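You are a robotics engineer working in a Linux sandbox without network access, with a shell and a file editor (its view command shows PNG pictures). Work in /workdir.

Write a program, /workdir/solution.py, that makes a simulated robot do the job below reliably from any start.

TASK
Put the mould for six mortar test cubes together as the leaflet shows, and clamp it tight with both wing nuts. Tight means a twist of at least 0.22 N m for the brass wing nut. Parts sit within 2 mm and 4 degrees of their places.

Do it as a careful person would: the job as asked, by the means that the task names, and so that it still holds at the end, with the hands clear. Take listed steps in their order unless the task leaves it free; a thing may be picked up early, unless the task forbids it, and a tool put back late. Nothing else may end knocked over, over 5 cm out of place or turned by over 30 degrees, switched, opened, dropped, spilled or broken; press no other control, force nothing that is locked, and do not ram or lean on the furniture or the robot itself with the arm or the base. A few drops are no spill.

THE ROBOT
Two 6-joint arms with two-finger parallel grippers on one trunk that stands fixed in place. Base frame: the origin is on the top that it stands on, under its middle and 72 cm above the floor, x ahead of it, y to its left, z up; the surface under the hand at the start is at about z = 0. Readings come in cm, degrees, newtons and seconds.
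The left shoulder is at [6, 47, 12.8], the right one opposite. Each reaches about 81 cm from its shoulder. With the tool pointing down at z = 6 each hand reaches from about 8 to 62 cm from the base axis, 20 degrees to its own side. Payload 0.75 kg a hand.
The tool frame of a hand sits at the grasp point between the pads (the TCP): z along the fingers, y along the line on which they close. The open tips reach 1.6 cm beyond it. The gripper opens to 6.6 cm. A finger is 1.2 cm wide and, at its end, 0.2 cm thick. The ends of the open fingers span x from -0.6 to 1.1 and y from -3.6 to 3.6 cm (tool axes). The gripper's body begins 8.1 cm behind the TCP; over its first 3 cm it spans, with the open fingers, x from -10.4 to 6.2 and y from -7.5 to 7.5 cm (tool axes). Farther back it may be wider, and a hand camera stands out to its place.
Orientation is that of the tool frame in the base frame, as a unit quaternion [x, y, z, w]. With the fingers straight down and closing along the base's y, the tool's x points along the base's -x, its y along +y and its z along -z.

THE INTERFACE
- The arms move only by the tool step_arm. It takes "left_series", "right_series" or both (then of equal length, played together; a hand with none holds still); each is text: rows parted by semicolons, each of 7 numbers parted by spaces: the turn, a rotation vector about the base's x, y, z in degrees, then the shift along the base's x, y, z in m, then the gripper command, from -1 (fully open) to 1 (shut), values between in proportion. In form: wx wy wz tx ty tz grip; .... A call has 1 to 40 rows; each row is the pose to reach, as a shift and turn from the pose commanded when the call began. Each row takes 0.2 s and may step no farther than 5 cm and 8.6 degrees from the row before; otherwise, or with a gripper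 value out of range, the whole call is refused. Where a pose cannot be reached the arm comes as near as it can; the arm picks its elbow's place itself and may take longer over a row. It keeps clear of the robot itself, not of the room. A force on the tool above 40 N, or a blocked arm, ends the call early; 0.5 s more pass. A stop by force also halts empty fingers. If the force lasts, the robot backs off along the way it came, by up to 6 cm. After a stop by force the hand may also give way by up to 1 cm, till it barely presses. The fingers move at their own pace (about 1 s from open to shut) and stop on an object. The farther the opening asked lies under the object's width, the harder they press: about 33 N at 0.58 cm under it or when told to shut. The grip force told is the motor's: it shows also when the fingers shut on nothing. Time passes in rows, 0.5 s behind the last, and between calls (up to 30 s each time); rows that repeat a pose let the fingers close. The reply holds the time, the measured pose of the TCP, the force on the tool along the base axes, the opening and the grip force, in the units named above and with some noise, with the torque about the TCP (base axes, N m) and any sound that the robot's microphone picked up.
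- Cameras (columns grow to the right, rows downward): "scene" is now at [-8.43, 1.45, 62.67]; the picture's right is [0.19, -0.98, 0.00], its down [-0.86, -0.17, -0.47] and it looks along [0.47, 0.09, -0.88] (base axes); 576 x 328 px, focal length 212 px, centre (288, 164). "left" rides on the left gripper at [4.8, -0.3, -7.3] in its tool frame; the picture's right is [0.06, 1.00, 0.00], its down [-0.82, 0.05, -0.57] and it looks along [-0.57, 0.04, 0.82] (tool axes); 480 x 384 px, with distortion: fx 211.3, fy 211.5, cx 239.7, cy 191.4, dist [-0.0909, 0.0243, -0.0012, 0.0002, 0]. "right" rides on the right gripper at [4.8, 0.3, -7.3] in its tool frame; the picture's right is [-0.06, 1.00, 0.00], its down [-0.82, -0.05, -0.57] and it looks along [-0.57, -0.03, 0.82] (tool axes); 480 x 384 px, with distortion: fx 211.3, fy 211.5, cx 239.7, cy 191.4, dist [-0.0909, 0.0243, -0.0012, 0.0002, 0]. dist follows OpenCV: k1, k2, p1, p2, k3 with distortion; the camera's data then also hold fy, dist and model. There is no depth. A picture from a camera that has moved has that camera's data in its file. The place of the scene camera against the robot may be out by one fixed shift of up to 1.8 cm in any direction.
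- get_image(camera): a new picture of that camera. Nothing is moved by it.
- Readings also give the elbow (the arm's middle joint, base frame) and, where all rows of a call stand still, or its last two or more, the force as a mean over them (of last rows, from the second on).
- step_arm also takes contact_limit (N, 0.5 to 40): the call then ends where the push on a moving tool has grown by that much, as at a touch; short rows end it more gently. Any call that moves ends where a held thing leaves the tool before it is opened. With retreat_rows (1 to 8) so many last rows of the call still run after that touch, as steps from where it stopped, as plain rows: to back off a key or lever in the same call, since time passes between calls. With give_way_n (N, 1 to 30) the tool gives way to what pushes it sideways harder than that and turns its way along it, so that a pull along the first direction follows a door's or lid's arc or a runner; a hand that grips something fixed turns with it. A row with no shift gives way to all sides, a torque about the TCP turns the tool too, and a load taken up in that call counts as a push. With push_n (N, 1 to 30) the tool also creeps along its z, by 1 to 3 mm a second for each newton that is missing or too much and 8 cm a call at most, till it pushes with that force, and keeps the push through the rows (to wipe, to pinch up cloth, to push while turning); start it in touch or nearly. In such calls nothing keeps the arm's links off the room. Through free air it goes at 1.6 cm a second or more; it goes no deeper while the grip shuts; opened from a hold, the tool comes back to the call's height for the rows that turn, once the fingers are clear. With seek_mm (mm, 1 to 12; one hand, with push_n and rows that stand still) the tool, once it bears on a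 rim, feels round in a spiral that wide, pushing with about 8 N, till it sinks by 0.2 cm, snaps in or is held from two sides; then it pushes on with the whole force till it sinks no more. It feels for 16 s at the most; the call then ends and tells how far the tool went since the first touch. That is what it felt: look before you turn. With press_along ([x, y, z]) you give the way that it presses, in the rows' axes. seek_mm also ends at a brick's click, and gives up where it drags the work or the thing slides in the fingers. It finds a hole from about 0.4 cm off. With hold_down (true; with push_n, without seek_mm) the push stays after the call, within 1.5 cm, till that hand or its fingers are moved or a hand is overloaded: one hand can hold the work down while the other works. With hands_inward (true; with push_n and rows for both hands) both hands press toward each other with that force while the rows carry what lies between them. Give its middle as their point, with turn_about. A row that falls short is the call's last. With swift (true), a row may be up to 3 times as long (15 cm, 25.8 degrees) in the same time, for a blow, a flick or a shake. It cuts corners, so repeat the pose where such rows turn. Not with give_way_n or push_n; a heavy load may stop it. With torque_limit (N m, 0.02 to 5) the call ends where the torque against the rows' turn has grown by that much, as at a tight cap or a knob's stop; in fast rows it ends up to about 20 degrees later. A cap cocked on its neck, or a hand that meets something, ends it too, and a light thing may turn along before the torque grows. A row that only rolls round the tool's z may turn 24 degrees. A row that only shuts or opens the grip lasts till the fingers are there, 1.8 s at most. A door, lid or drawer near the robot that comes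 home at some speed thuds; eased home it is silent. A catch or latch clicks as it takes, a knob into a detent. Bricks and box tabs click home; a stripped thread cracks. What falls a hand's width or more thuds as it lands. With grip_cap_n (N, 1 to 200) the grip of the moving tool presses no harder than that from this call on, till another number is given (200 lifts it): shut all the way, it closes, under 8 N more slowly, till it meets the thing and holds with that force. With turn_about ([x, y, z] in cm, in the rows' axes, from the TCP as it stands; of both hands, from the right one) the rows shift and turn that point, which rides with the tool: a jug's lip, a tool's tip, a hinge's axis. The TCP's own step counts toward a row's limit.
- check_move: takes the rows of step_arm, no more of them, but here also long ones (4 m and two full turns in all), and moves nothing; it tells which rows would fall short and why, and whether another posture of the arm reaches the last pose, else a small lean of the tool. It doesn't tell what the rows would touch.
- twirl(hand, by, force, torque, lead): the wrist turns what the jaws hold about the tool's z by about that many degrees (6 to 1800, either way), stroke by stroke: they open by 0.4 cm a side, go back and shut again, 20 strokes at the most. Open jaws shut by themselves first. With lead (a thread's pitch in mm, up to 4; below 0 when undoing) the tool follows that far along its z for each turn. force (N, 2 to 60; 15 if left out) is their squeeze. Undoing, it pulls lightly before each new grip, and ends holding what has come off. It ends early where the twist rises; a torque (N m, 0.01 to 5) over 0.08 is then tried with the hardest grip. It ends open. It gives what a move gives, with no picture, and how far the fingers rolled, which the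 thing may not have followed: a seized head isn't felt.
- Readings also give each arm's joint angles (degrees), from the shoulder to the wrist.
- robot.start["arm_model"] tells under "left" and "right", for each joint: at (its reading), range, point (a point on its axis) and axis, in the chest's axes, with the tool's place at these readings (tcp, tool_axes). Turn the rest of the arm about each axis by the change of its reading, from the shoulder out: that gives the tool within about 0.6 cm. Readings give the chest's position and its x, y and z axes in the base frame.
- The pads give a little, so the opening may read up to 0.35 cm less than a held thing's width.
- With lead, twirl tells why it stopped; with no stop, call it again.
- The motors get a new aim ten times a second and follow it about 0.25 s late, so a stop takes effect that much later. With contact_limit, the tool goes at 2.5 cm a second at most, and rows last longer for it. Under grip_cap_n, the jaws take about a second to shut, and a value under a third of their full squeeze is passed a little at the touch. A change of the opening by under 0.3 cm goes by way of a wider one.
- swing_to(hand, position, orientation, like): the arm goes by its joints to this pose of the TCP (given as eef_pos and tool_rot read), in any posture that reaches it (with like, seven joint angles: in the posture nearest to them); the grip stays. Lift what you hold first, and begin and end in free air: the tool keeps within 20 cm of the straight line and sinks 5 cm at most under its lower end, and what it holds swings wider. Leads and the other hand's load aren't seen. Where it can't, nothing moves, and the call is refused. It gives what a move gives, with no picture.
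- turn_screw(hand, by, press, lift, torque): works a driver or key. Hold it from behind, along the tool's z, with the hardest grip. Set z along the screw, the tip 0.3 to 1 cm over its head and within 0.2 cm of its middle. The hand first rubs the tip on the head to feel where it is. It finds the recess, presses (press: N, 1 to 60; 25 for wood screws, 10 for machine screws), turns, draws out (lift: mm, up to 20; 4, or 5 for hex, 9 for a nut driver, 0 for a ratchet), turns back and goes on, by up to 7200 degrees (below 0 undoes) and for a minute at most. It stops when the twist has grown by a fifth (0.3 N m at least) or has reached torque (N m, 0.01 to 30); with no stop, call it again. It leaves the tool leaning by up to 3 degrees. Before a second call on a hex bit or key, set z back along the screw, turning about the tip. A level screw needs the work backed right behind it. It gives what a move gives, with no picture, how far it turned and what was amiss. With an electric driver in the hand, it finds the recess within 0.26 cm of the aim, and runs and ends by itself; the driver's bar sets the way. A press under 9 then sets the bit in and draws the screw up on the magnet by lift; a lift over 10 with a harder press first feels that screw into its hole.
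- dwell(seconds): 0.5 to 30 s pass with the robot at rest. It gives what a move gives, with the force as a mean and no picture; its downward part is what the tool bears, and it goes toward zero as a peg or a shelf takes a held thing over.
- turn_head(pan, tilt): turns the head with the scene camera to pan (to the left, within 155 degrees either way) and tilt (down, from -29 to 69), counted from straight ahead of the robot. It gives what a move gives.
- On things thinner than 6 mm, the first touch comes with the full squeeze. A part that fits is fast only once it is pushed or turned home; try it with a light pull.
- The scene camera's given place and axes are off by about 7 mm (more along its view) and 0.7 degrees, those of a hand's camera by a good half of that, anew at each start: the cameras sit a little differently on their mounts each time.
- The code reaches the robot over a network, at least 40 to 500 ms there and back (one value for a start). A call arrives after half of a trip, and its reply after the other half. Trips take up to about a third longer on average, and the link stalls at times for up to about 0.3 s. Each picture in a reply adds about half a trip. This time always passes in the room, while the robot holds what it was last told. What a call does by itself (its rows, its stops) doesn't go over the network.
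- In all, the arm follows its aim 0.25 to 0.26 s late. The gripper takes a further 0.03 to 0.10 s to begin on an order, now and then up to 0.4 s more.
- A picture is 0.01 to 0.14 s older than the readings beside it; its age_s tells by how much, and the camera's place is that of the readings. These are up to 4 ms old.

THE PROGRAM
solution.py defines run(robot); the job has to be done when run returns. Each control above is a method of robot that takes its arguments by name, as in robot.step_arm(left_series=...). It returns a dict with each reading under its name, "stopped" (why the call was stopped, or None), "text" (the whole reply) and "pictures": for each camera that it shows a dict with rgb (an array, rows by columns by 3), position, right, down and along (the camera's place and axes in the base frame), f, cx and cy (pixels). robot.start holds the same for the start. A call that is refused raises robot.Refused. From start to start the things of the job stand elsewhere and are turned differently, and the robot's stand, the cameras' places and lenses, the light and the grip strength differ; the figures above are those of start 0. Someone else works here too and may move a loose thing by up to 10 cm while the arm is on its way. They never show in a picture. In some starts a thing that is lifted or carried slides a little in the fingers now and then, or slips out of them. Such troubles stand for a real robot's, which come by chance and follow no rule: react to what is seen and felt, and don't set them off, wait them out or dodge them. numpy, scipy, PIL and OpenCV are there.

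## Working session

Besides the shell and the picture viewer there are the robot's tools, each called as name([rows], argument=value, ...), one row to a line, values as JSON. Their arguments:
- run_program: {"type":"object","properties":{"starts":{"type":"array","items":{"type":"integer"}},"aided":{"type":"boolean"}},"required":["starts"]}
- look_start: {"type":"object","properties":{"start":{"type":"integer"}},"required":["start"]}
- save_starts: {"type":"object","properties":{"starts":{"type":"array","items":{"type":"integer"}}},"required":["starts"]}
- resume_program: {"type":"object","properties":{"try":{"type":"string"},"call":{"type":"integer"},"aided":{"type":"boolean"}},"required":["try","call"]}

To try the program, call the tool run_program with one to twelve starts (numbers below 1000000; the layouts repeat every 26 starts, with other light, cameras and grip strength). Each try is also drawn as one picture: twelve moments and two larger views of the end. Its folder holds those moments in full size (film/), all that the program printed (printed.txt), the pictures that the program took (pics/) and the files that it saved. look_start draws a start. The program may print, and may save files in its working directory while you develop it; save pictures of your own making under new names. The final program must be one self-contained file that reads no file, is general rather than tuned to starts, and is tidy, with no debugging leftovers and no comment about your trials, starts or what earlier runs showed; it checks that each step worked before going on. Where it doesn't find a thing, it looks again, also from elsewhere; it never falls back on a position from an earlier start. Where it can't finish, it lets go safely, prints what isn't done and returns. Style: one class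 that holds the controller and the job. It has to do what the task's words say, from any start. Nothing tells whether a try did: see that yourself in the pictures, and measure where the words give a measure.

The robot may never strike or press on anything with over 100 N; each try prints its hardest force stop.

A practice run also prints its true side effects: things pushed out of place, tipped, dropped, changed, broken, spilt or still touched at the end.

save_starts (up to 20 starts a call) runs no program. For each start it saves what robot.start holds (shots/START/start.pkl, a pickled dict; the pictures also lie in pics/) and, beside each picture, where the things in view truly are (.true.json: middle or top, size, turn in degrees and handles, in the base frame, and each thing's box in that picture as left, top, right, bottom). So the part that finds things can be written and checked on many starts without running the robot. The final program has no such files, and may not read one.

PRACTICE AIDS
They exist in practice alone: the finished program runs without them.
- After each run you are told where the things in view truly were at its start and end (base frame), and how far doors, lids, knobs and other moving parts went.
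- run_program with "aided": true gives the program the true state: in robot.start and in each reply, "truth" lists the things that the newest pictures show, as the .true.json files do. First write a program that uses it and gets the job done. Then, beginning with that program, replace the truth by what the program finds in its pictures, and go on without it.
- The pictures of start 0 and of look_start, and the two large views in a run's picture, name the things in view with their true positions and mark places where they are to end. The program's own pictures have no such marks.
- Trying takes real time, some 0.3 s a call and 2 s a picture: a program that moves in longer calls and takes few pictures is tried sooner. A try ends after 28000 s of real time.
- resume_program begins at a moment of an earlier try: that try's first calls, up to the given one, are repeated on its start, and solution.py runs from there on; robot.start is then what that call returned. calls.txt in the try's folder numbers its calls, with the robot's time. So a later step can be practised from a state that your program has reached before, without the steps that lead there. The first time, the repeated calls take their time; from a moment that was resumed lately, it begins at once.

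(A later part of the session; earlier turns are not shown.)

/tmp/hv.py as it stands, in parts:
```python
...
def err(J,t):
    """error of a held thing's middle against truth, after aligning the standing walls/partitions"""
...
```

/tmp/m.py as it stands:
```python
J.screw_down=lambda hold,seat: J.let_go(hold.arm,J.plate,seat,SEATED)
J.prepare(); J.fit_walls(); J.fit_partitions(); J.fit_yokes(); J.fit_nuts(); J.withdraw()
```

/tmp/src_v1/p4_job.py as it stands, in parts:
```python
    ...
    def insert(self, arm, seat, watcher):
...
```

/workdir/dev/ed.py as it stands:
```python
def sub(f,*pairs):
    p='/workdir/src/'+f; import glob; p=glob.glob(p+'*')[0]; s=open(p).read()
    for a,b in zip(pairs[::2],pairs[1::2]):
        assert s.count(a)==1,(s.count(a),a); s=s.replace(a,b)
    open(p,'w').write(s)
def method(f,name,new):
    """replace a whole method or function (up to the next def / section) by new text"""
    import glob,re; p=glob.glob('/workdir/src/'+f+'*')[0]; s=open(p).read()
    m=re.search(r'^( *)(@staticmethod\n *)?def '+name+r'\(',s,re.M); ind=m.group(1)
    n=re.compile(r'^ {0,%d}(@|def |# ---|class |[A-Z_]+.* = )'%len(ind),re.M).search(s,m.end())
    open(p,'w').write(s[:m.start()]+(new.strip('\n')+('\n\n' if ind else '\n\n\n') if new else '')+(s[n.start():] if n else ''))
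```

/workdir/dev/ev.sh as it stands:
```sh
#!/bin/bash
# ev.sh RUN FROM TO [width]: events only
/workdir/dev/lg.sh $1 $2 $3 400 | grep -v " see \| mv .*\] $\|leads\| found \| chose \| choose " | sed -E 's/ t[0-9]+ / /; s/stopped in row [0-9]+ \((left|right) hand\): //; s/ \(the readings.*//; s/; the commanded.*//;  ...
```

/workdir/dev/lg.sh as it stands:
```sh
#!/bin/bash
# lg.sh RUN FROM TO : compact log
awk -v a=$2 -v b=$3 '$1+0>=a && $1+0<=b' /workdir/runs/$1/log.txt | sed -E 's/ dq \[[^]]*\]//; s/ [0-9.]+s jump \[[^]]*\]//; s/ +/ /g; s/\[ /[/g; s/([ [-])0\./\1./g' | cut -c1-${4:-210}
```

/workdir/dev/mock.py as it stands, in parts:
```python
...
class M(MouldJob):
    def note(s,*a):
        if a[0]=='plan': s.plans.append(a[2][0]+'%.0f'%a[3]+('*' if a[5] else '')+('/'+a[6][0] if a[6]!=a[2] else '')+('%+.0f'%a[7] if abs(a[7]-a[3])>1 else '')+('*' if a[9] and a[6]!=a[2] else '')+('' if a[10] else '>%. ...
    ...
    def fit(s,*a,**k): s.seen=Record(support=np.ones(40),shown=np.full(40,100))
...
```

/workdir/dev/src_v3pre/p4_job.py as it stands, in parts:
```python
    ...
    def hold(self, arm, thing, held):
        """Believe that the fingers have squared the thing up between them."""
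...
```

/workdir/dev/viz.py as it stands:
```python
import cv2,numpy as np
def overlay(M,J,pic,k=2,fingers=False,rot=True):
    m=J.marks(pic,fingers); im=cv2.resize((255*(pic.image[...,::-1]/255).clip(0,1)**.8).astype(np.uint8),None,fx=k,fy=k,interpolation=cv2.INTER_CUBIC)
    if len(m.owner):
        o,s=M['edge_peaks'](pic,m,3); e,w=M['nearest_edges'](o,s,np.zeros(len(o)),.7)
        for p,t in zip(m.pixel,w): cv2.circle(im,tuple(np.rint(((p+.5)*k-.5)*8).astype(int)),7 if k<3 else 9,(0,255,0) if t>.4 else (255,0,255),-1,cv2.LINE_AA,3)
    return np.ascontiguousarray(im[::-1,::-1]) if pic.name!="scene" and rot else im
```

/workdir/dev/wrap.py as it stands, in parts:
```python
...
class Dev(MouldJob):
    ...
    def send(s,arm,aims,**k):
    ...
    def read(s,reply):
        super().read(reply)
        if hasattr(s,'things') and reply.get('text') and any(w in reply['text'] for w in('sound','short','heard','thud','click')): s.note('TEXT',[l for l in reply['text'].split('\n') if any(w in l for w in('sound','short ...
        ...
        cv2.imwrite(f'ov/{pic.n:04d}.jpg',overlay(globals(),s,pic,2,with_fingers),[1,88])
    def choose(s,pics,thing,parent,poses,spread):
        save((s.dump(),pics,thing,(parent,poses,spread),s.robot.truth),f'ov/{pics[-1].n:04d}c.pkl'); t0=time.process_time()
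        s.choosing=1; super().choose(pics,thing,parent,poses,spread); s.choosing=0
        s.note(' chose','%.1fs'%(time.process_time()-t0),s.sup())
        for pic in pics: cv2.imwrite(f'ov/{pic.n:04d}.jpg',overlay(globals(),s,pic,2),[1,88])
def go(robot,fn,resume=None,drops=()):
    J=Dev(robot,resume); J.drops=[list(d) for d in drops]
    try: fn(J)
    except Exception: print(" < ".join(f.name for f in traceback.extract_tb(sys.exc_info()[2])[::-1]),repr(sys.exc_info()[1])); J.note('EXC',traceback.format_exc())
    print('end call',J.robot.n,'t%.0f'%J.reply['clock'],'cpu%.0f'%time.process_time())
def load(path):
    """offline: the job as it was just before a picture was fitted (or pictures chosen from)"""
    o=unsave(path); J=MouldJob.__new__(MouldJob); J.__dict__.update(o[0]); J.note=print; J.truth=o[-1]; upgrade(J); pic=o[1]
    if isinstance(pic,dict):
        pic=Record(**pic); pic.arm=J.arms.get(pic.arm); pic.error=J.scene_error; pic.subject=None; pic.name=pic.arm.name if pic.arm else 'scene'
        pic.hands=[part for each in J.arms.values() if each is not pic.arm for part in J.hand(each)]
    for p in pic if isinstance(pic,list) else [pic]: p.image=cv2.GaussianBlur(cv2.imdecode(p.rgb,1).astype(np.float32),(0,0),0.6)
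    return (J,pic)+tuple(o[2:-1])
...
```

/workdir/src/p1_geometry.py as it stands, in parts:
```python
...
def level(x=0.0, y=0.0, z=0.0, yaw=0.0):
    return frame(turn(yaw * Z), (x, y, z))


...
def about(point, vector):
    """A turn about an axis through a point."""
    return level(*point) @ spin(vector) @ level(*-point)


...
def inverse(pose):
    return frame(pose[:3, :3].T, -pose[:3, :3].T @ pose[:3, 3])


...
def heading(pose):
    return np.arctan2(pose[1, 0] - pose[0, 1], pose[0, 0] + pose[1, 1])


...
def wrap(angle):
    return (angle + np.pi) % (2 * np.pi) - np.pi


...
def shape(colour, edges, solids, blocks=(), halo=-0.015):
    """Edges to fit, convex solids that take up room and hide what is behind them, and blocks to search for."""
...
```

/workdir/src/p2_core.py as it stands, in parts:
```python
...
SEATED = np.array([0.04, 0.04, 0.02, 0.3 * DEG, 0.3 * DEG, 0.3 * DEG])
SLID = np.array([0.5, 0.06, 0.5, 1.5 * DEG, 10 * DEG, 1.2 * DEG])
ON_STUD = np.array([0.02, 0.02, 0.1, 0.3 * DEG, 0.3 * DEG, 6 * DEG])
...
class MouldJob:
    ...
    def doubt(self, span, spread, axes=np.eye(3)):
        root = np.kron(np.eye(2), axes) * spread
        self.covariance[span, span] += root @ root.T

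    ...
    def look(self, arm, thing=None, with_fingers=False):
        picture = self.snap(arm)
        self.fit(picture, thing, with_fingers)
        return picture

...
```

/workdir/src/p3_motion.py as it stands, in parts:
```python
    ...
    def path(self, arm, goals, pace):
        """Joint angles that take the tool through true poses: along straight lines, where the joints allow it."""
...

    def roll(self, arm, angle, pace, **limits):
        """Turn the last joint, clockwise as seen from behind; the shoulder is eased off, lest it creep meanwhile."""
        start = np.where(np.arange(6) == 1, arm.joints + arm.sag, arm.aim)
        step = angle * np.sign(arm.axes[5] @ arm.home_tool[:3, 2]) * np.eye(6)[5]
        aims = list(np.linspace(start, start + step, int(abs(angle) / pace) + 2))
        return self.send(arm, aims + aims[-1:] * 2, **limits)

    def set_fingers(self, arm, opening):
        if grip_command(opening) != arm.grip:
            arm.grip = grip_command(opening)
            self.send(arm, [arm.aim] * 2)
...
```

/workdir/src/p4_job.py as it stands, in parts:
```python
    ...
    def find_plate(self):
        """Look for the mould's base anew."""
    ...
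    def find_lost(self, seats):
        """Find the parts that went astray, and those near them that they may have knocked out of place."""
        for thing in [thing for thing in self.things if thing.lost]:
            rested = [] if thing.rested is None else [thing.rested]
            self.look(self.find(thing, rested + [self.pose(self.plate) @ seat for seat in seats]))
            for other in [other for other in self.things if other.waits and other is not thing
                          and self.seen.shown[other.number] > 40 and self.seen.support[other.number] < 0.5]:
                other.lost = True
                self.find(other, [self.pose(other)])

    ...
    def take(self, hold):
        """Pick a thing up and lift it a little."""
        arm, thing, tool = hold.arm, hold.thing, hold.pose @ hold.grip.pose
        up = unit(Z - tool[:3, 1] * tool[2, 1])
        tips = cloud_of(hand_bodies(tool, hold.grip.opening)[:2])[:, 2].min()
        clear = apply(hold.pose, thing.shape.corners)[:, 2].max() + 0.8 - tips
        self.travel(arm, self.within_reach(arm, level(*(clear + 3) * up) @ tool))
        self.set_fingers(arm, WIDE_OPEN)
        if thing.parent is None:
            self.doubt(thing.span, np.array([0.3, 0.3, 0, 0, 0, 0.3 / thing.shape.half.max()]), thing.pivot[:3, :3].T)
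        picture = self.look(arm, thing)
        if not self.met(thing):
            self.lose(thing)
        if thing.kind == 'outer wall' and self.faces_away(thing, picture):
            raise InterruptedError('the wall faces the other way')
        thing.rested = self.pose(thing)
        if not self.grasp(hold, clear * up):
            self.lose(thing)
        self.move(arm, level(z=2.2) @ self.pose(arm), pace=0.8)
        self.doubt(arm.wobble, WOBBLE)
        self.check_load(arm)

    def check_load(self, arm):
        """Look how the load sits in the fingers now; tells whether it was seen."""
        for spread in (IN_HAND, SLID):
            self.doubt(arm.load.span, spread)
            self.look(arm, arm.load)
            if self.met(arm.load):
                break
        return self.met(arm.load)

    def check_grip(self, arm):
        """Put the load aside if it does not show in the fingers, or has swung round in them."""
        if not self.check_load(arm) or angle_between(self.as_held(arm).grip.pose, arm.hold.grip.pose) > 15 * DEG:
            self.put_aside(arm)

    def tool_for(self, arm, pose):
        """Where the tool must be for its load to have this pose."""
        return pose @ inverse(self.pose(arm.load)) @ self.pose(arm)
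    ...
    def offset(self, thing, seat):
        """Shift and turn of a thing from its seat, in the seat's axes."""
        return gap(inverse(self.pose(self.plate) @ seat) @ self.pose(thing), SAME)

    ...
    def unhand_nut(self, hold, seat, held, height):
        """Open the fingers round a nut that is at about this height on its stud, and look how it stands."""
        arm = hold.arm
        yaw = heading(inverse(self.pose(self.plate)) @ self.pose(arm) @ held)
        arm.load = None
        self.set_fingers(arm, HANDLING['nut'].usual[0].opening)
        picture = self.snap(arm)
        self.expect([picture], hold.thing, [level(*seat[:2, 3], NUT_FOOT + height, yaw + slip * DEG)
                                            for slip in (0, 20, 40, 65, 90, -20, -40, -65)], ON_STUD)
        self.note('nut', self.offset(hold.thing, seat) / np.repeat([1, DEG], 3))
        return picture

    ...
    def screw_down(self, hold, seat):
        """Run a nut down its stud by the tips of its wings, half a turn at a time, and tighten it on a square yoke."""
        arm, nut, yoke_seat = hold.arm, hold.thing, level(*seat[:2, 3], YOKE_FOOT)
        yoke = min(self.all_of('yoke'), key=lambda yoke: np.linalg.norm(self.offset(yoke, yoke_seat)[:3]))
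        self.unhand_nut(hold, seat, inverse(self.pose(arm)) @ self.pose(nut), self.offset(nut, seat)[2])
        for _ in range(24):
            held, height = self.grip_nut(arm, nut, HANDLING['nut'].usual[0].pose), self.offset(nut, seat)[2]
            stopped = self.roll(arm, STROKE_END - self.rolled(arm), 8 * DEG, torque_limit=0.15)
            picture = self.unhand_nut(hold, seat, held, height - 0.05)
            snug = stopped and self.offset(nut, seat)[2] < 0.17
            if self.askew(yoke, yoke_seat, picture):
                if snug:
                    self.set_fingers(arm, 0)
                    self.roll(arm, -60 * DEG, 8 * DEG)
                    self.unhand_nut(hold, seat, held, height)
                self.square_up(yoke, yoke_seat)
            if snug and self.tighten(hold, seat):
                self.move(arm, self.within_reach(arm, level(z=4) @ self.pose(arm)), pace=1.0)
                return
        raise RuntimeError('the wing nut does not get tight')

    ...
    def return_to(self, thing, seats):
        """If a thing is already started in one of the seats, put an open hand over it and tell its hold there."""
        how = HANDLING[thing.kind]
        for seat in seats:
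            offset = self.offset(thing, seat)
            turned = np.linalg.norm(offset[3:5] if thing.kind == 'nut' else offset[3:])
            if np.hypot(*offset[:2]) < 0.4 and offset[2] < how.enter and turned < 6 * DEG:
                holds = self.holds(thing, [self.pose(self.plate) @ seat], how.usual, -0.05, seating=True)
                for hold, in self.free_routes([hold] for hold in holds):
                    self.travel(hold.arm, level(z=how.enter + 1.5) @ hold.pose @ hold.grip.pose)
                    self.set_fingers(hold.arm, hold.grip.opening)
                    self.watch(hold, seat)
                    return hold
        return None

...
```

```bash
cd /workdir; cp -r src dev/src_v5; cat > /tmp/e.py <<'EOF'
from ed import *
method('p3','roll','''
    def roll(self, arm, angle, pace, **limits):
        """Turn the last joint alone, clockwise as seen from behind; the shoulder is eased first, lest it creep."""
        easy = np.where(np.arange(6) == 1, arm.joints + arm.sag, arm.aim)
        if np.abs(easy - arm.aim).max() > 0.25 * DEG:
            self.send(arm, [easy] * 2)
        step = angle * np.sign(arm.axes[5] @ arm.home_tool[:3, 2]) * np.eye(6)[5]
        aims = list(np.linspace(arm.aim, arm.aim + step, int(abs(angle) / pace) + 2)[1:])
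        return self.send(arm, aims + aims[-1:] * 2, **limits)
''')
method('p2','choose','''
    def choose(self, pictures, thing, parent, poses, spread, pivot=None):
        """Believe that the thing has that one of the poses which fits the pictures best."""
        state, covariance, outcomes = self.state, self.covariance, []
        for pose in poses:
            self.state, self.covariance, seen = state.copy(), covariance.copy(), []
            self.put(thing, parent, pose, spread, pose @ level(*thing.shape.middle) if pivot is None else pivot)
            for picture in pictures:
                self.fit(picture)
                seen.append(self.seen)
            shown = sum(each.shown for each in seen)
            support = sum(each.support * each.shown for each in seen) / shown.clip(1)
            outcomes.append(((shown * (support - 0.45))[self.kin(thing)].sum(), self.state, self.covariance,
                             thing.pivot, thing.rest, Record(shown=shown, support=support)))
        self.note('choose', thing.kind, np.array([outcome[0] for outcome in outcomes]).round().astype(int))
        _, self.state, self.covariance, thing.pivot, thing.rest, self.seen = max(outcomes, key=lambda each: each[0])
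''')
method('p2','met','''
    def kin(self, thing):
        """The numbers of a thing and of those that it carries."""
        return [each.number for each in self.things if each is thing or each.parent is thing]

    def met(self, thing):
        """Whether the last picture showed the thing, with what it carries, where it is believed to be."""
        kin = self.kin(thing)
        enough = [0.49 if self.things[number].shape.colour in ('shiny', 'grey') else 0.68 for number in kin]
        return self.seen.shown[kin].sum() >= 12 and self.seen.shown[kin] @ (self.seen.support[kin] - enough) > 0
''')
sub('p2',"SLID = np.array([0.5, 0.06, 0.5, 1.5 * DEG, 10 * DEG, 1.2 * DEG])",
 "SLID = np.array([0.2, 0.06, 0.2, 1.5 * DEG, 6 * DEG, 1.2 * DEG])\nSLIPS = [(slide / 10, 0) for slide in range(-8, 17, 4)] + [(0.2, swing * DEG) for swing in range(-75, 76, 15) if swing]")
method('p4','check_load','''
    def check_load(self, arm):
        """Look how the load sits in the fingers now, which it may have slid or swung in; tells whether it was seen."""
        thing, pad = arm.load, arm.hold.grip.pad
        held, down = inverse(self.pose(arm)) @ self.pose(thing), self.pose(arm)[2, :3] * (-1, 0, -1)
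        self.doubt(thing.span, IN_HAND)
        picture = self.look(arm, thing)
        belief, support = (self.state, self.covariance, thing.pivot, thing.rest, self.seen), self.seen.support
        if support[thing.number] < 0.77:
            poses = [level(*slide * down) @ about(pad, swing * Y) @ held for slide, swing in SLIPS]
            self.choose([picture], thing, arm, poses, SLID, level(*pad))
            self.note('slid?', support[thing.number], self.seen.support[thing.number], gap(inverse(self.pose(arm)) @ self.pose(thing), held) / np.repeat([1, DEG], 3))
            if self.seen.support[thing.number] < support[thing.number] + 0.07:
                self.state, self.covariance, thing.pivot, thing.rest, self.seen = belief
        return self.met(thing)
''')
sub('p4',"""        for thing in [thing for thing in self.things if thing.lost]:
            rested =""","""        for thing in [thing for thing in self.things if thing.lost]:
            self.find_plate()
            rested =""",
"for slip in (0, 20, 40, 65, 90, -20, -40, -65)], ON_STUD)","for slip in range(0, 180, 15)], ON_STUD)",
"""            snug = stopped and self.offset(nut, seat)[2] < 0.17
""","""            slipped = abs(np.sin(heading(inverse(self.pose(arm) @ held) @ self.pose(nut)))) > 0.35
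            snug = (stopped or slipped) and self.offset(nut, seat)[2] < 0.17
            self.note('stroke', bool(stopped), bool(slipped))
""",
"""            if np.hypot(*offset[:2]) < 0.4 and offset[2] < how.enter and turned < 6 * DEG:
""","""            slack = 2 if thing.kind == 'nut' and offset[2] < 0.6 else 1
            if np.hypot(*offset[:2]) < 0.4 * slack and offset[2] < how.enter and turned < 6 * DEG * slack:
""")
EOF
PYTHONPATH=dev python3 /tmp/e.py
python3 - <<'EOF'
import re
s=open('/workdir/dev/wrap.py').read()
s=s.replace("def choose(s,pics,thing,parent,poses,spread):","def choose(s,pics,thing,parent,poses,spread,pivot=None):").replace("super().choose(pics,thing,parent,poses,spread);","super().choose(pics,thing,parent,poses,spread,pivot);")
s=s.replace("for pic in pics: cv2.imwrite(f'ov/{pic.n:04d}.jpg'","for pic in pics: cv2.imwrite(f'ov/{pic.n:04d}{\"\" if pivot is None else \"s\"}.jpg'")
open('/workdir/dev/wrap.py','w').write(s)
EOF
python3 -c "
import sys; sys.path.insert(0,'/workdir/dev')
import wrap; print(sys.version)"; grep -n "def about" -A4 src/p1*; grep -n "def choose\|def met\|def look\|def check_load" dev/mock.py
```

```text
3.13.15 (main, Aug  5 2026, 12:25:43) [GCC 15.3.0]
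54:def about(point, vector):
55-    """A turn about an axis through a point."""
56-    return level(*point) @ spin(vector) @ level(*-point)
57-
58-
```

```bash
cd /workdir; cat > /tmp/hv2.py <<'EOF'
import sys; sys.path.insert(0,'/workdir/dev'); sys.path.insert(0,'/tmp')
from hv import *
H=[o for o in pickle.load(open('/tmp/held.pkl','rb')) if 0<o[3]<77 and o[1]!='026_start7']
k=int(sys.argv[1]); n=0
for o in H[k::2]:
    J,pic,thing,wf=load(f'/workdir/runs/{o[1]}/ov/{o[2]:04d}.pkl'); J.note=lambda *a:None
    if thing is None or pic.arm.load is not thing: continue
    E=[]
    def look(arm,t): J.fit(pic,t); E.append((J.seen.support[t.number],np.linalg.norm(err(J,t)))); return pic
    J.look=look; d=J.doubt; first=[1]
    def doubt(*a):
        if first: first.pop()
        else: d(*a)
    J.doubt=doubt; t0=time.process_time()
    J.check_load(pic.arm); s=J.seen.support[thing.number]; e=np.linalg.norm(err(J,thing)); n+=1
    if s!=E[0][0] or e>.35: print(o[0][:4],o[1][2:],o[2],'%.2f e%.2f -> %.2f e%.2f'%(*E[0],s,e),'%.0fs'%(time.process_time()-t0),flush=True)
print(n)
EOF
(timeout 560 python3 /tmp/hv2.py 0 > /tmp/o0 & timeout 560 python3 /tmp/hv2.py 1 > /tmp/o1; wait) 2>&1 | tail; sort /tmp/o0 /tmp/o1
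```

```text
nut 8_start15 755 0.69 e0.43 -> 0.69 e0.43 12s
part 6_start10 198 0.75 e0.61 -> 0.85 e0.11 12s
part 7_start30 345 0.63 e0.03 -> 0.71 e1.35 12s
part 7_start31 204 0.71 e0.16 -> 0.81 e0.43 13s
part 7_start37 215 0.61 e0.16 -> 0.68 e0.55 12s
yoke 8_start20 506 0.41 e1.13 -> 0.89 e0.16 21s
yoke 8_start20 507 0.70 e0.15 -> 0.89 e0.07 15s
```

```bash
cd /workdir; cat > /tmp/e.py <<'EOF'
from ed import *
sub('p2',"\nSLIPS = [(slide / 10, 0) for slide in range(-8, 17, 4)] + [(0.2, swing * DEG) for swing in range(-75, 76, 15) if swing]","")
method('p4','check_load','''
    def check_load(self, arm):
        """Look how the load sits in the fingers, in which it may have slid or swung; tells whether it was seen."""
        thing, pad = arm.load, arm.hold.grip.pad
        held, down = inverse(self.pose(arm)) @ self.pose(thing), self.pose(arm)[2, :3] * (-1, 0, -1)
        self.doubt(thing.span, IN_HAND)
        picture = self.look(arm, thing)
        support = self.seen.support[thing.number]
        if support < 0.76:
            belief = self.state, self.covariance, thing.pivot, thing.rest, self.seen
            poses = [level(*slide * down) @ held for slide in (0, 0.4, 0.8, 1.2, 1.6, -0.6)]
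            poses += [about(pad, swing * DEG * Y) @ held for swing in range(-75, 76, 15) if not self.met(thing)]
            self.choose([picture], thing, arm, poses, SLID, level(*pad))
            self.note('slid?', support, self.seen.support[thing.number], gap(inverse(self.pose(arm)) @ self.pose(thing), held) / np.repeat([1, DEG], 3))
            if self.seen.support[thing.number] < np.clip(0.75, support + 0.07, support + 0.2):
                self.state, self.covariance, thing.pivot, thing.rest, self.seen = belief
        return self.met(thing)
''')
EOF
PYTHONPATH=dev python3 /tmp/e.py; (timeout 500 python3 dev/mock.py '[0,7]' "$(cat /tmp/m.py)" 2>&1 | tail -5) & sed -i 's/0<o\[3\]<77/0<o[3]<76 and o[1]>="028"/; s/H\[k::2\]/H/' /tmp/hv2.py; timeout 540 python3 /tmp/hv2.py 0; wait
```

```text
yoke 8_start20 506 0.41 e1.13 -> 0.89 e0.16 25s
nut 8_start15 755 0.69 e0.43 -> 0.69 e0.43 8s
part 8_start14 297 0.57 e1.34 -> 0.77 e0.29 8s
part 8_start14 300 0.52 e1.06 -> 0.87 e0.02 7s
part 8_start14 304 0.70 e0.96 -> 0.84 e0.04 5s
part 8_start14 312 0.53 e0.46 -> 0.53 e0.46 5s
part 8_start14 314 0.71 e0.72 -> 0.84 e0.08 6s
0 | c313 | k27 | t1061 | cpu49 | l0 l0 l0 r0 r9 r24 l21 r0 r0 r15 r30 r0 r0>14,0 l0 l0 l20>14,-0 r0
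7 | c312 | k0 | t1059 | cpu38 | l0 l0 l10 r0 r0 r12 r27 r0 r0 r6 r21 r0 r0>16,0 l0 l0 l0>18,0 r0
part 8_start18 180 0.69 e1.13 -> 0.77 e0.08 8s
part 8_start18 183 0.69 e0.74 -> 0.87 e0.07 7s
part 8_start18 188 0.75 e0.77 -> 0.85 e0.06 7s
part 8_start18 196 0.65 e0.39 -> 0.65 e0.39 6s
part 8_start18 198 0.73 e0.66 -> 0.86 e0.10 6s
part 8_start18 254 0.59 e0.68 -> 0.81 e0.05 8s
part 8_start18 291 0.70 e0.29 -> 0.85 e0.11 6s
part 8_start19 174 0.61 e0.48 -> 0.86 e0.11 8s
part 8_start20 177 0.57 e0.23 -> 0.85 e0.04 5s
55
```

```bash
cd /workdir; cat > solution.py <<'EOF'
import sys; sys.path.insert(0,'/workdir/dev')
from wrap import *
def run(robot):
    go(robot,lambda J:J.run())
EOF
rm -rf runs/026_* ; df -h /workdir | tail -1
```

```text
/dev/vda        252G  5.5G   76G   7% /
```

run_program(starts=[110,113,117,120,121,125,126,127,129], aided=true)

```text
start 110: the program ran to its end; ended at 1574 s after 819 calls; force stops 0; side effects: none; picture: runs/029_start110/film.png
truly, at the start (base frame, cm): mould base middle [27.8, 9.2, 4.1], turned -89.0 degrees; outer mould wall middle [29.5, 42.0, 2.5], turned -94.0 degrees; outer mould wall middle [45.8, 38.1, 2.5], turned -95.0 degrees; middle mould wall middle [37.5, 36.9, 2.5], turned -86.0 degrees; mould partition middle [24.2, -8.7, 2.9], turned -90.0 degrees; mould partition middle [24.2, -12.9, 2.9], turned -90.0 degrees; mould partition middle [24.2, -17.1, 2.9], turned -90.0 degrees; mould partition middle [24.2, -21.3, 2.9], turned -90.0 degrees; mould partition middle [32.8, -8.7, 2.9], turned -90.0 degrees; mould partition middle [32.8, -12.9, 2.9], turned -90.0 degrees; mould partition middle [32.8, -17.1, 2.9], turned -90.0 degrees; mould partition middle [32.8, -21.3, 2.9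], turned -90.0 degrees; mould yoke middle [36.7, -27.5, 0.9], turned -94.0 degrees; mould yoke middle [41.6, -33.9, 0.9], turned -98.0 degrees; brass wing nut middle [23.9, 30.5, 1.2], turned -84.0 degrees; brass wing nut middle [11.8, 26.0, 1.2], turned -95.0 degrees
truly, at the end (base frame, cm): mould base middle [27.8, 9.2, 4.1], turned -89.0 degrees; outer mould wall middle [34.0, 9.2, 3.5], turned 90.0 degrees; outer mould wall middle [21.6, 9.1, 3.5], turned -90.0 degrees; middle mould wall middle [27.8, 9.2, 3.5], turned -90.0 degrees; mould partition middle [30.8, 17.6, 3.5], turned -90.0 degrees; mould partition middle [30.8, 12.0, 3.5], turned -90.0 degrees; mould partition middle [30.9, 6.4, 3.5], turned -90.0 degrees; mould partition middle [31.0, 0.8, 3.5], turned -90.0 degrees; mould partition middle [24.7, 17.6, 3.5], turned -90.0 degrees; mould partition middle [24.7, 12.0, 3.5], turned -90.0 degrees; mould partition middle [24.8, 6.3, 3.5], turned -90.0 degrees; mould partition middle [24.8, 0.7, 3.5], turned -90.0 degrees; mould yoke middle [27.7, 20.1, 6.1], turned 90.0 degrees; mould yoke middle [27.9, -1.6, 6.1], turned 90.0 degrees; brass wing nut middle [27.7, 20.0, 8.1], turned 123.0 degrees; brass wing nut middle [27.9, -1.6, 8.1], turned 108.0 degrees
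324 lost partition send
409 lost yoke take
The mould is put together and both wing nuts are tight.
end call 819 t1574 cpu283

start 113: the program ran to its end; ended at 1863 s after 869 calls; force stops 0; side effects: none; picture: runs/029_start113/film.png
truly, at the start (base frame, cm): mould base middle [19.5, -0.4, 4.1], turned -97.0 degrees; outer mould wall middle [22.2, 33.1, 2.5], turned -90.0 degrees; outer mould wall middle [41.6, 23.2, 2.5], turned -114.0 degrees; middle mould wall middle [26.3, 32.3, 2.5], turned -95.0 degrees; mould partition middle [19.2, -18.7, 2.9], turned -90.0 degrees; mould partition middle [19.2, -22.9, 2.9], turned -90.0 degrees; mould partition middle [19.2, -27.1, 2.9], turned -90.0 degrees; mould partition middle [19.2, -31.3, 2.9], turned -90.0 degrees; mould partition middle [27.8, -18.7, 2.9], turned -90.0 degrees; mould partition middle [27.8, -22.9, 2.9], turned -90.0 degrees; mould partition middle [27.8, -27.1, 2.9], turned -90.0 degrees; mould partition middle [27.8, -31.3, 2.9], turned -90.0 degrees; mould yoke middle [29.3, -36.2, 0.9], turned -91.0 degrees; mould yoke middle [21.9, -47.6, 0.9], turned -75.0 degrees; brass wing nut middle [12.2, 17.9, 1.2], turned -73.0 degrees; brass wing nut middle [12.0, 27.5, 1.2], turned -121.0 degrees
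truly, at the end (base frame, cm): mould base middle [19.5, -0.4, 4.1], turned -97.0 degrees; outer mould wall middle [13.3, 0.4, 3.5], turned -97.0 degrees; outer mould wall middle [25.7, -1.2, 3.5], turned 83.0 degrees; middle mould wall middle [19.6, -0.4, 3.5], turned -97.0 degrees; mould partition middle [23.6, 7.5, 3.5], turned -97.0 degrees; mould partition middle [23.0, 2.0, 3.5], turned -97.0 degrees; mould partition middle [22.3, -3.6, 3.5], turned -97.0 degrees; mould partition middle [21.7, -9.2, 3.5], turned -97.0 degrees; mould partition middle [17.5, 8.3, 3.5], turned -97.0 degrees; mould partition middle [16.9, 2.7, 3.5], turned 84.0 degrees; mould partition middle [16.2, -2.9, 3.5], turned -97.0 degrees; mould partition middle [15.5, -8.4, 3.5], turned -97.0 degrees; mould yoke middle [20.7, 10.3, 6.1], turned 83.0 degrees; mould yoke middle [18.3, -11.1, 6.1], turned -97.0 degrees; brass wing nut middle [18.3, -11.1, 8.1], turned 111.0 degrees; brass wing nut middle [20.8, 10.3, 8.1], turned 118.0 degrees
334 lost partition send
439 lost yoke take
The mould is put together and both wing nuts are tight.
end call 869 t1863 cpu373

start 117: the program ran to its end; ended at 727 s after 334 calls; force stops 0; side effects: none; picture: runs/029_start117/film.png
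truly, at the start (base frame, cm): mould base middle [22.6, 0.2, 4.1], turned -104.0 degrees; outer mould wall middle [22.3, 29.5, 2.5], turned -92.0 degrees; outer mould wall middle [39.1, 21.2, 2.5], turned -103.0 degrees; middle mould wall middle [29.7, 30.3, 2.5], turned -105.0 degrees; mould partition middle [19.2, -18.7, 2.9], turned -90.0 degrees; mould partition middle [19.2, -22.9, 2.9], turned -90.0 degrees; mould partition middle [19.2, -27.1, 2.9], turned -90.0 degrees; mould partition middle [19.2, -31.3, 2.9], turned -90.0 degrees; mould partition middle [27.8, -18.7, 2.9], turned -90.0 degrees; mould partition middle [27.8, -22.9, 2.9], turned -90.0 degrees; mould partition middle [27.8, -27.1, 2.9], turned -90.0 degrees; mould partition middle [27.8, -31.3, 2.9], turned -90.0 degrees; mould yoke middle [30.8, -37.6, 0.9], turned -97.0 degrees; mould yoke middle [26.4, -43.4, 0.9], turned -96.0 degrees; brass wing nut middle [11.2, 19.1, 1.2], turned -93.0 degrees; brass wing nut middle [5.9, 20.6, 1.2], turned -113.0 degrees
truly, at the end (base frame, cm): mould base middle [22.6, 0.2, 4.1], turned -104.0 degrees; outer mould wall middle [28.6, -1.3, 3.5], turned 76.0 degrees; outer mould wall middle [16.6, 1.7, 3.5], turned -104.0 degrees; middle mould wall middle [22.6, 0.2, 3.5], turned -104.0 degrees; mould partition middle [26.3, 2.1, 3.5], turned -104.0 degrees; mould partition middle [17.8, -21.6, 1.9], turned 57.0 degrees; mould partition middle [25.0, -3.3, 3.5], turned -104.0 degrees; mould partition middle [23.6, -8.7, 3.5], turned -104.0 degrees; mould partition middle [27.6, 7.6, 3.5], turned -104.0 degrees; mould partition middle [17.6, -7.2, 3.5], turned -104.0 degrees; mould partition middle [27.8, -27.1, 2.9], turned -90.0 degrees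; mould partition middle [27.8, -31.3, 2.9], turned -90.0 degrees; mould yoke middle [30.8, -37.6, 0.9], turned -97.0 degrees; mould yoke middle [26.4, -43.4, 0.9], turned -96.0 degrees; brass wing nut middle [11.2, 19.1, 1.2], turned -93.0 degrees; brass wing nut middle [5.9, 20.6, 1.2], turned -113.0 degrees
220 lost partition send
Stopped, as no hand can bring the partition to its place. Not done: the partitions, the yokes, the wing nuts.
end call 334 t727 cpu280

start 120: the program ran to its end; ended at 1908 s after 918 calls; force stops 0; side effects: none; picture: runs/029_start120/film.png
truly, at the start (base frame, cm): mould base middle [22.5, 6.0, 4.1], turned -87.0 degrees; outer mould wall middle [23.5, 38.5, 2.5], turned -98.0 degrees; outer mould wall middle [39.9, 24.9, 2.5], turned -92.0 degrees; middle mould wall middle [33.9, 34.0, 2.5], turned -104.0 degrees; mould partition middle [19.2, -13.7, 2.9], turned -90.0 degrees; mould partition middle [19.2, -17.9, 2.9], turned -90.0 degrees; mould partition middle [19.2, -22.1, 2.9], turned -90.0 degrees; mould partition middle [19.2, -26.3, 2.9], turned -90.0 degrees; mould partition middle [27.8, -13.7, 2.9], turned -90.0 degrees; mould partition middle [27.8, -17.9, 2.9], turned -90.0 degrees; mould partition middle [27.8, -22.1, 2.9], turned -90.0 degrees; mould partition middle [27.8, -26.3, 2.9], turned -90.0 degrees; mould yoke middle [21.9, -32.1, 0.9], turned -98.0 degrees; mould yoke middle [36.0, -39.1, 0.9], turned -90.0 degrees; brass wing nut middle [9.5, 25.4, 1.2], turned -113.0 degrees; brass wing nut middle [16.2, 25.9, 1.2], turned -121.0 degrees
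truly, at the end (base frame, cm): mould base middle [22.5, 6.0, 4.1], turned -87.0 degrees; outer mould wall middle [28.7, 6.2, 3.5], turned 92.0 degrees; outer mould wall middle [16.3, 5.7, 3.5], turned -88.0 degrees; middle mould wall middle [22.5, 6.0, 3.5], turned -88.0 degrees; mould partition middle [25.3, 14.5, 3.5], turned -87.0 degrees; mould partition middle [25.4, 8.8, 3.5], turned -88.0 degrees; mould partition middle [25.7, 3.3, 3.5], turned -88.0 degrees; mould partition middle [25.9, -2.3, 3.5], turned 92.0 degrees; mould partition middle [19.0, 14.2, 3.5], turned -87.0 degrees; mould partition middle [19.3, 8.6, 3.5], turned -87.0 degrees; mould partition middle [19.5, 3.0, 3.5], turned -87.0 degrees; mould partition middle [19.8, -2.6, 3.5], turned -87.0 degrees; mould yoke middle [22.9, -4.9, 6.1], turned -88.0 degrees; mould yoke middle [22.0, 16.8, 6.1], turned 92.0 degrees; brass wing nut middle [23.0, -4.8, 8.1], turned 12.0 degrees; brass wing nut middle [22.0, 16.7, 8.1], turned -152.0 degrees
The mould is put together and both wing nuts are tight.
end call 918 t1908 cpu309

start 121: the program ran to its end; ended at 1711 s after 800 calls; force stops 0; side effects: none; picture: runs/029_start121/film.png
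truly, at the start (base frame, cm): mould base middle [25.3, 10.2, 4.1], turned -99.0 degrees; outer mould wall middle [28.9, 38.4, 2.5], turned -87.0 degrees; outer mould wall middle [45.6, 29.6, 2.5], turned -76.0 degrees; middle mould wall middle [37.8, 42.9, 2.5], turned -88.0 degrees; mould partition middle [24.2, -8.7, 2.9], turned -90.0 degrees; mould partition middle [24.2, -12.9, 2.9], turned -90.0 degrees; mould partition middle [24.2, -17.1, 2.9], turned -90.0 degrees; mould partition middle [24.2, -21.3, 2.9], turned -90.0 degrees; mould partition middle [32.8, -8.7, 2.9], turned -90.0 degrees; mould partition middle [32.8, -12.9, 2.9], turned -90.0 degrees; mould partition middle [32.8, -17.1, 2.9], turned -90.0 degrees; mould partition middle [32.8, -21.3, 2.9], turned -90.0 degrees; mould yoke middle [27.8, -27.7, 0.9], turned -92.0 degrees; mould yoke middle [33.4, -37.9, 0.9], turned -74.0 degrees; brass wing nut middle [14.5, 31.1, 1.2], turned -70.0 degrees; brass wing nut middle [8.6, 24.2, 1.2], turned -100.0 degrees
truly, at the end (base frame, cm): mould base middle [25.3, 10.2, 4.1], turned -99.0 degrees; outer mould wall middle [19.2, 11.2, 3.5], turned -100.0 degrees; outer mould wall middle [31.4, 9.1, 3.5], turned 81.0 degrees; middle mould wall middle [25.3, 10.2, 3.5], turned -100.0 degrees; mould partition middle [29.7, 17.9, 3.5], turned -100.0 degrees; mould partition middle [28.9, 12.4, 3.5], turned -99.0 degrees; mould partition middle [27.9, 6.9, 3.5], turned -100.0 degrees; mould partition middle [26.9, 1.4, 3.5], turned -100.0 degrees; mould partition middle [23.7, 19.0, 3.5], turned -100.0 degrees; mould partition middle [22.7, 13.5, 3.5], turned -100.0 degrees; mould partition middle [21.8, 7.9, 3.5], turned -100.0 degrees; mould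 partition middle [20.9, 2.4, 3.5], turned -100.0 degrees; mould yoke middle [23.5, -0.5, 6.1], turned -100.0 degrees; mould yoke middle [27.1, 20.9, 6.1], turned 82.0 degrees; brass wing nut middle [27.1, 20.8, 8.1], turned 94.0 degrees; brass wing nut middle [23.5, -0.5, 8.1], turned -139.0 degrees
The mould is put together and both wing nuts are tight.
end call 800 t1710 cpu253

start 125: the program ran to its end; ended at 1638 s after 830 calls; force stops 0; side effects: none; picture: runs/029_start125/film.png
truly, at the start (base frame, cm): mould base middle [30.1, -1.1, 4.1], turned -91.0 degrees; outer mould wall middle [29.6, 29.9, 2.5], turned -88.0 degrees; outer mould wall middle [41.7, 28.6, 2.5], turned -86.0 degrees; middle mould wall middle [36.9, 26.7, 2.5], turned -87.0 degrees; mould partition middle [24.2, -18.7, 2.9], turned -90.0 degrees; mould partition middle [24.2, -22.9, 2.9], turned -90.0 degrees; mould partition middle [24.2, -27.1, 2.9], turned -90.0 degrees; mould partition middle [24.2, -31.3, 2.9], turned -90.0 degrees; mould partition middle [32.8, -18.7, 2.9], turned -90.0 degrees; mould partition middle [32.8, -22.9, 2.9], turned -90.0 degrees; mould partition middle [32.8, -27.1, 2.9], turned -90.0 degrees; mould partition middle [32.8, -31.3, 2.9], turned -90.0 degrees; mould yoke middle [29.6, -38.3, 0.9], turned -89.0 degrees; mould yoke middle [36.0, -45.0, 0.9], turned -109.0 degrees; brass wing nut middle [14.1, 8.3, 1.2], turned -108.0 degrees; brass wing nut middle [14.0, 22.2, 1.2], turned -60.0 degrees
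truly, at the end (base frame, cm): mould base middle [30.1, -1.1, 4.1], turned -91.0 degrees; outer mould wall middle [23.9, -0.9, 3.5], turned -91.0 degrees; outer mould wall middle [36.3, -1.2, 3.5], turned 89.0 degrees; middle mould wall middle [30.1, -1.0, 3.5], turned -91.0 degrees; mould partition middle [33.4, 7.2, 3.5], turned -92.0 degrees; mould partition middle [33.3, 1.7, 3.5], turned -91.0 degrees; mould partition middle [33.2, -3.9, 3.5], turned -91.0 degrees; mould partition middle [33.1, -9.5, 3.5], turned -91.0 degrees; mould partition middle [27.1, 7.4, 3.5], turned -92.0 degrees; mould partition middle [27.1, 1.8, 3.5], turned -91.0 degrees; mould partition middle [26.9, -3.8, 3.5], turned -91.0 degrees; mould partition middle [26.8, -9.4, 3.5], turned -91.0 degrees; mould yoke middle [30.3, 9.8, 6.1], turned 89.0 degrees; mould yoke middle [29.8, -11.9, 6.1], turned -91.0 degrees; brass wing nut middle [29.8, -11.9, 8.1], turned -41.0 degrees; brass wing nut middle [30.3, 9.7, 8.1], turned 71.0 degrees
643 lost nut take
The mould is put together and both wing nuts are tight.
end call 830 t1638 cpu317

start 126: the program ran to its end; ended at 1563 s after 806 calls; force stops 0; side effects: none; picture: runs/029_start126/film.png
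truly, at the start (base frame, cm): mould base middle [30.6, -0.2, 4.1], turned -95.0 degrees; outer mould wall middle [16.9, 25.2, 2.5], turned -100.0 degrees; outer mould wall middle [27.9, 33.3, 2.5], turned -77.0 degrees; middle mould wall middle [35.4, 34.4, 2.5], turned -90.0 degrees; mould partition middle [24.2, -18.7, 2.9], turned -90.0 degrees; mould partition middle [24.2, -22.9, 2.9], turned -90.0 degrees; mould partition middle [24.2, -27.1, 2.9], turned -90.0 degrees; mould partition middle [24.2, -31.3, 2.9], turned -90.0 degrees; mould partition middle [32.8, -18.7, 2.9], turned -90.0 degrees; mould partition middle [32.8, -22.9, 2.9], turned -90.0 degrees; mould partition middle [32.8, -27.1, 2.9], turned -90.0 degrees; mould partition middle [32.8, -31.3, 2.9], turned -90.0 degrees; mould yoke middle [29.1, -37.0, 0.9], turned -95.0 degrees; mould yoke middle [46.2, -31.4, 0.9], turned -77.0 degrees; brass wing nut middle [31.5, 17.7, 1.2], turned -115.0 degrees; brass wing nut middle [22.1, 28.3, 1.2], turned -84.0 degrees
truly, at the end (base frame, cm): mould base middle [30.6, -0.2, 4.1], turned -95.0 degrees; outer mould wall middle [36.9, -0.7, 3.5], turned 85.0 degrees; outer mould wall middle [24.4, 0.4, 3.5], turned -95.0 degrees; middle mould wall middle [30.7, -0.2, 3.5], turned -95.0 degrees; mould partition middle [34.4, 7.9, 3.5], turned -95.0 degrees; mould partition middle [34.1, 2.3, 3.5], turned -95.0 degrees; mould partition middle [33.5, -3.3, 3.5], turned -95.0 degrees; mould partition middle [33.0, -8.8, 3.5], turned -95.0 degrees; mould partition middle [28.4, 8.5, 3.5], turned -96.0 degrees; mould partition middle [27.8, 2.9, 3.5], turned -95.0 degrees; mould partition middle [27.3, -2.7, 3.5], turned -95.0 degrees; mould partition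 middle [26.8, -8.3, 3.5], turned -95.0 degrees; mould yoke middle [29.7, -11.0, 6.1], turned -95.0 degrees; mould yoke middle [31.6, 10.6, 6.1], turned 85.0 degrees; brass wing nut middle [29.7, -11.0, 8.1], turned -48.0 degrees; brass wing nut middle [31.6, 10.5, 8.1], turned 116.0 degrees
The mould is put together and both wing nuts are tight.
end call 806 t1563 cpu268

start 127: the program ran to its end; ended at 1479 s after 763 calls; force stops 0; side effects: none; picture: runs/029_start127/film.png
truly, at the start (base frame, cm): mould base middle [29.6, -1.2, 4.1], turned -97.0 degrees; outer mould wall middle [27.8, 31.4, 2.5], turned -99.0 degrees; outer mould wall middle [34.4, 33.8, 2.5], turned -87.0 degrees; middle mould wall middle [40.2, 25.9, 2.5], turned -92.0 degrees; mould partition middle [24.2, -18.7, 2.9], turned -90.0 degrees; mould partition middle [24.2, -22.9, 2.9], turned -90.0 degrees; mould partition middle [24.2, -27.1, 2.9], turned -90.0 degrees; mould partition middle [24.2, -31.3, 2.9], turned -90.0 degrees; mould partition middle [32.8, -18.7, 2.9], turned -90.0 degrees; mould partition middle [32.8, -22.9, 2.9], turned -90.0 degrees; mould partition middle [32.8, -27.1, 2.9], turned -90.0 degrees; mould partition middle [32.8, -31.3, 2.9], turned -90.0 degrees; mould yoke middle [29.7, -36.4, 0.9], turned -87.0 degrees; mould yoke middle [38.3, -43.6, 0.9], turned -79.0 degrees; brass wing nut middle [11.8, 8.3, 1.2], turned -58.0 degrees; brass wing nut middle [14.1, 24.6, 1.2], turned -93.0 degrees
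truly, at the end (base frame, cm): mould base middle [29.6, -1.2, 4.1], turned -97.0 degrees; outer mould wall middle [35.7, -1.9, 3.5], turned 83.0 degrees; outer mould wall middle [23.4, -0.4, 3.5], turned -97.0 degrees; middle mould wall middle [29.6, -1.2, 3.5], turned -97.0 degrees; mould partition middle [33.6, 6.8, 3.5], turned -97.0 degrees; mould partition middle [32.9, 1.2, 3.5], turned -97.0 degrees; mould partition middle [32.3, -4.3, 3.5], turned -97.0 degrees; mould partition middle [31.6, -9.9, 3.5], turned -97.0 degrees; mould partition middle [27.5, 7.5, 3.5], turned -97.0 degrees; mould partition middle [26.8, 1.9, 3.5], turned -97.0 degrees; mould partition middle [26.2, -3.6, 3.5], turned -97.0 degrees; mould partition middle [25.6, -9.2, 3.5], turned -97.0 degrees; mould yoke middle [28.2, -11.9, 6.1], turned -97.0 degrees; mould yoke middle [30.8, 9.6, 6.1], turned 84.0 degrees; brass wing nut middle [28.3, -11.9, 8.1], turned -60.0 degrees; brass wing nut middle [30.8, 9.6, 8.1], turned 76.0 degrees
The mould is put together and both wing nuts are tight.
end call 763 t1479 cpu261

start 129: the program ran to its end; ended at 1910 s after 839 calls; force stops 0; side effects: none; picture: runs/029_start129/film.png
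truly, at the start (base frame, cm): mould base middle [26.9, 0.9, 4.1], turned -82.0 degrees; outer mould wall middle [28.4, 32.4, 2.5], turned -86.0 degrees; outer mould wall middle [42.8, 30.2, 2.5], turned -90.0 degrees; middle mould wall middle [47.0, 28.3, 2.5], turned -83.0 degrees; mould partition middle [24.2, -18.7, 2.9], turned -90.0 degrees; mould partition middle [24.2, -22.9, 2.9], turned -90.0 degrees; mould partition middle [24.2, -27.1, 2.9], turned -90.0 degrees; mould partition middle [24.2, -31.3, 2.9], turned -90.0 degrees; mould partition middle [32.8, -18.7, 2.9], turned -90.0 degrees; mould partition middle [32.8, -22.9, 2.9], turned -90.0 degrees; mould partition middle [32.8, -27.1, 2.9], turned -90.0 degrees; mould partition middle [32.8, -31.3, 2.9], turned -90.0 degrees; mould yoke middle [27.1, -37.3, 0.9], turned -85.0 degrees; mould yoke middle [25.0, -44.3, 0.9], turned -94.0 degrees; brass wing nut middle [17.7, 21.3, 1.2], turned -111.0 degrees; brass wing nut middle [10.1, 23.2, 1.2], turned -111.0 degrees
truly, at the end (base frame, cm): mould base middle [26.9, 0.9, 4.1], turned -82.0 degrees; outer mould wall middle [33.1, 1.8, 3.5], turned 98.0 degrees; outer mould wall middle [20.8, 0.0, 3.5], turned -82.0 degrees; middle mould wall middle [26.9, 0.9, 3.5], turned -82.0 degrees; mould partition middle [28.8, 9.7, 3.5], turned -82.0 degrees; mould partition middle [29.6, 4.1, 3.5], turned -82.0 degrees; mould partition middle [30.4, -1.4, 3.5], turned -82.0 degrees; mould partition middle [31.2, -7.0, 3.5], turned -82.0 degrees; mould partition middle [22.7, 8.8, 3.5], turned -82.0 degrees; mould partition middle [23.4, 3.3, 3.5], turned -82.0 degrees; mould partition middle [24.3, -2.3, 3.5], turned -82.0 degrees; mould partition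 middle [25.1, -7.8, 3.5], turned -82.0 degrees; mould yoke middle [25.3, 11.6, 6.1], turned 98.0 degrees; mould yoke middle [28.5, -9.7, 6.1], turned -81.0 degrees; brass wing nut middle [25.4, 11.6, 8.1], turned -168.0 degrees; brass wing nut middle [28.4, -9.8, 8.1], turned -71.0 degrees
398 lost yoke take
The mould is put together and both wing nuts are tight.
end call 839 t1910 cpu351
```

```bash
cd /workdir; dev/ev.sh 029_start117 205 340 170; dev/lg.sh 029_start117 212 221 200 | sed -E 's/ (pl0|mi10|ou1[12]|yo1[34]|nu1[56]):[0-9/]+//g'
```

```text
205 seated? partition [-.02 -.04 .03 .21 -.04 -.04]
205 plan partition right .25 5.50 .00 right .01 5.50 .00 True [26.07 2.24 1.01]
214 grip partition 5.40 [.08 -.00 .07 -.12 .02 -.15]
220 LOST partition 4 [19.77 -20.45 9.45] ['move' 'play' 'play' 'send' 'send'] None
236 chosen True .84 [1.00 -.03 -.07 17.74 -.07 .11 -.99 -19.09 .03 .99 .10 1.62]
237 make room .11 partition
237 plan partition right .30 5.50 .00 right .02 5.50 .00 True [26.03 2.19 1.02]
246 grip partition 5.41 [.04 -.00 .07 -.07 .19 .12]
249 slid? .63 .78 [.65 -.13 1.45 .84 10.50 .95]
261 offset [-.01 .06 5.31 .13 .04 -.28]
263 lowered 4.10 [.07 .06 4.06 .06 .33 .17]
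265 slid? .72 .73 [.09 .10 -.27 -.60 -1.07 -.40]
265 lowered 2.00 [.03 -.00 1.99 .05 .48 .25]
269 seated? partition [-.01 -.04 .04 .15 -.04 .01]
269 make room 4.40 partition
269 plan partition right 14.96 5.50 .00 right 14.96 5.50 .00 True [27.44 7.65 1.02]
279 grip partition 5.38 [-.06 -.02 -.09 .15 -.06 .23]
295 offset [.07 .06 5.16 .18 .01 -.27]
297 lowered 4.10 [.07 .10 4.17 .24 -.20 -.25]
299 lowered 2.60 [.02 -.03 2.64 .11 .02 -.08]
303 seated? partition [-.03 -.04 .02 .21 -.02 -.03]
303 make room 4.58 partition
303 plan partition right .12 5.50 .00 right .05 5.50 .00 True [17.34 -7.12 1.04]
311 grip partition 5.40 [-.03 .01 -.06 .01 .05 -.12]
324 offset [-.01 -.03 5.23 .12 -.03 -.10]
326 lowered 4.10 [.10 .04 4.20 -.02 -.02 .20]
328 lowered 2.40 [.09 .02 2.57 -.01 -.02 .22]
332 seated? partition [-.01 -.03 .04 .23 -.03 -.00]
332 make room 5.40 partition
332 EXC Traceback (most recent call last):
212 t397 see r pa2:65/31 pa3:90/14 pa4:87/102 pa5:81/103 pa7:86/66 pa8:86/85 
213 t398 mv r 2 at [18.91 -22.49 5.07] err [-.01 .08 .07 .04 -.12 -.15] F [1.60 1.50 6.50] 
214 t400 grip partition 5.40 [.08 -.00 .07 -.12 .02 -.15]
215 t400 see r pa2:60/31 pa3:90/15 pa4:86/86 pa5:81/105 pa7:86/58 pa8:86/87 r-held [-.01 -.02 -.12 -.24 -.23 -.04] 
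216 t403 mv r 7 at [18.84 -22.53 7.14] err [-.14 -.02 -.04 .24 .16 .16] F [.00 -.20 -11.00] 
217 t403 see r pa2:61/29 pa3:90/13 pa4:79/113 pa5:76/86 pa7:86/94 pa8:86/106 r-held [-.02 -.02 -.13 .20 -.64 .29] 
218 t407 mv l 11 at [22.94 27.90 22.21] err [-.06 -.10 .21 -.39 -.02 -.23] F [1.10 -2.00 -9.00] 
220 t410 LOST partition 4 [19.77 -20.45 9.45] ['move' 'play' 'play' 'send' 'send'] None
221 t413 mv l 10 at [25.08 21.67 33.12] err [.08 -.33 -.88 .54 1.55 -.26] F [-7.40 11.30 -13.30] 
```

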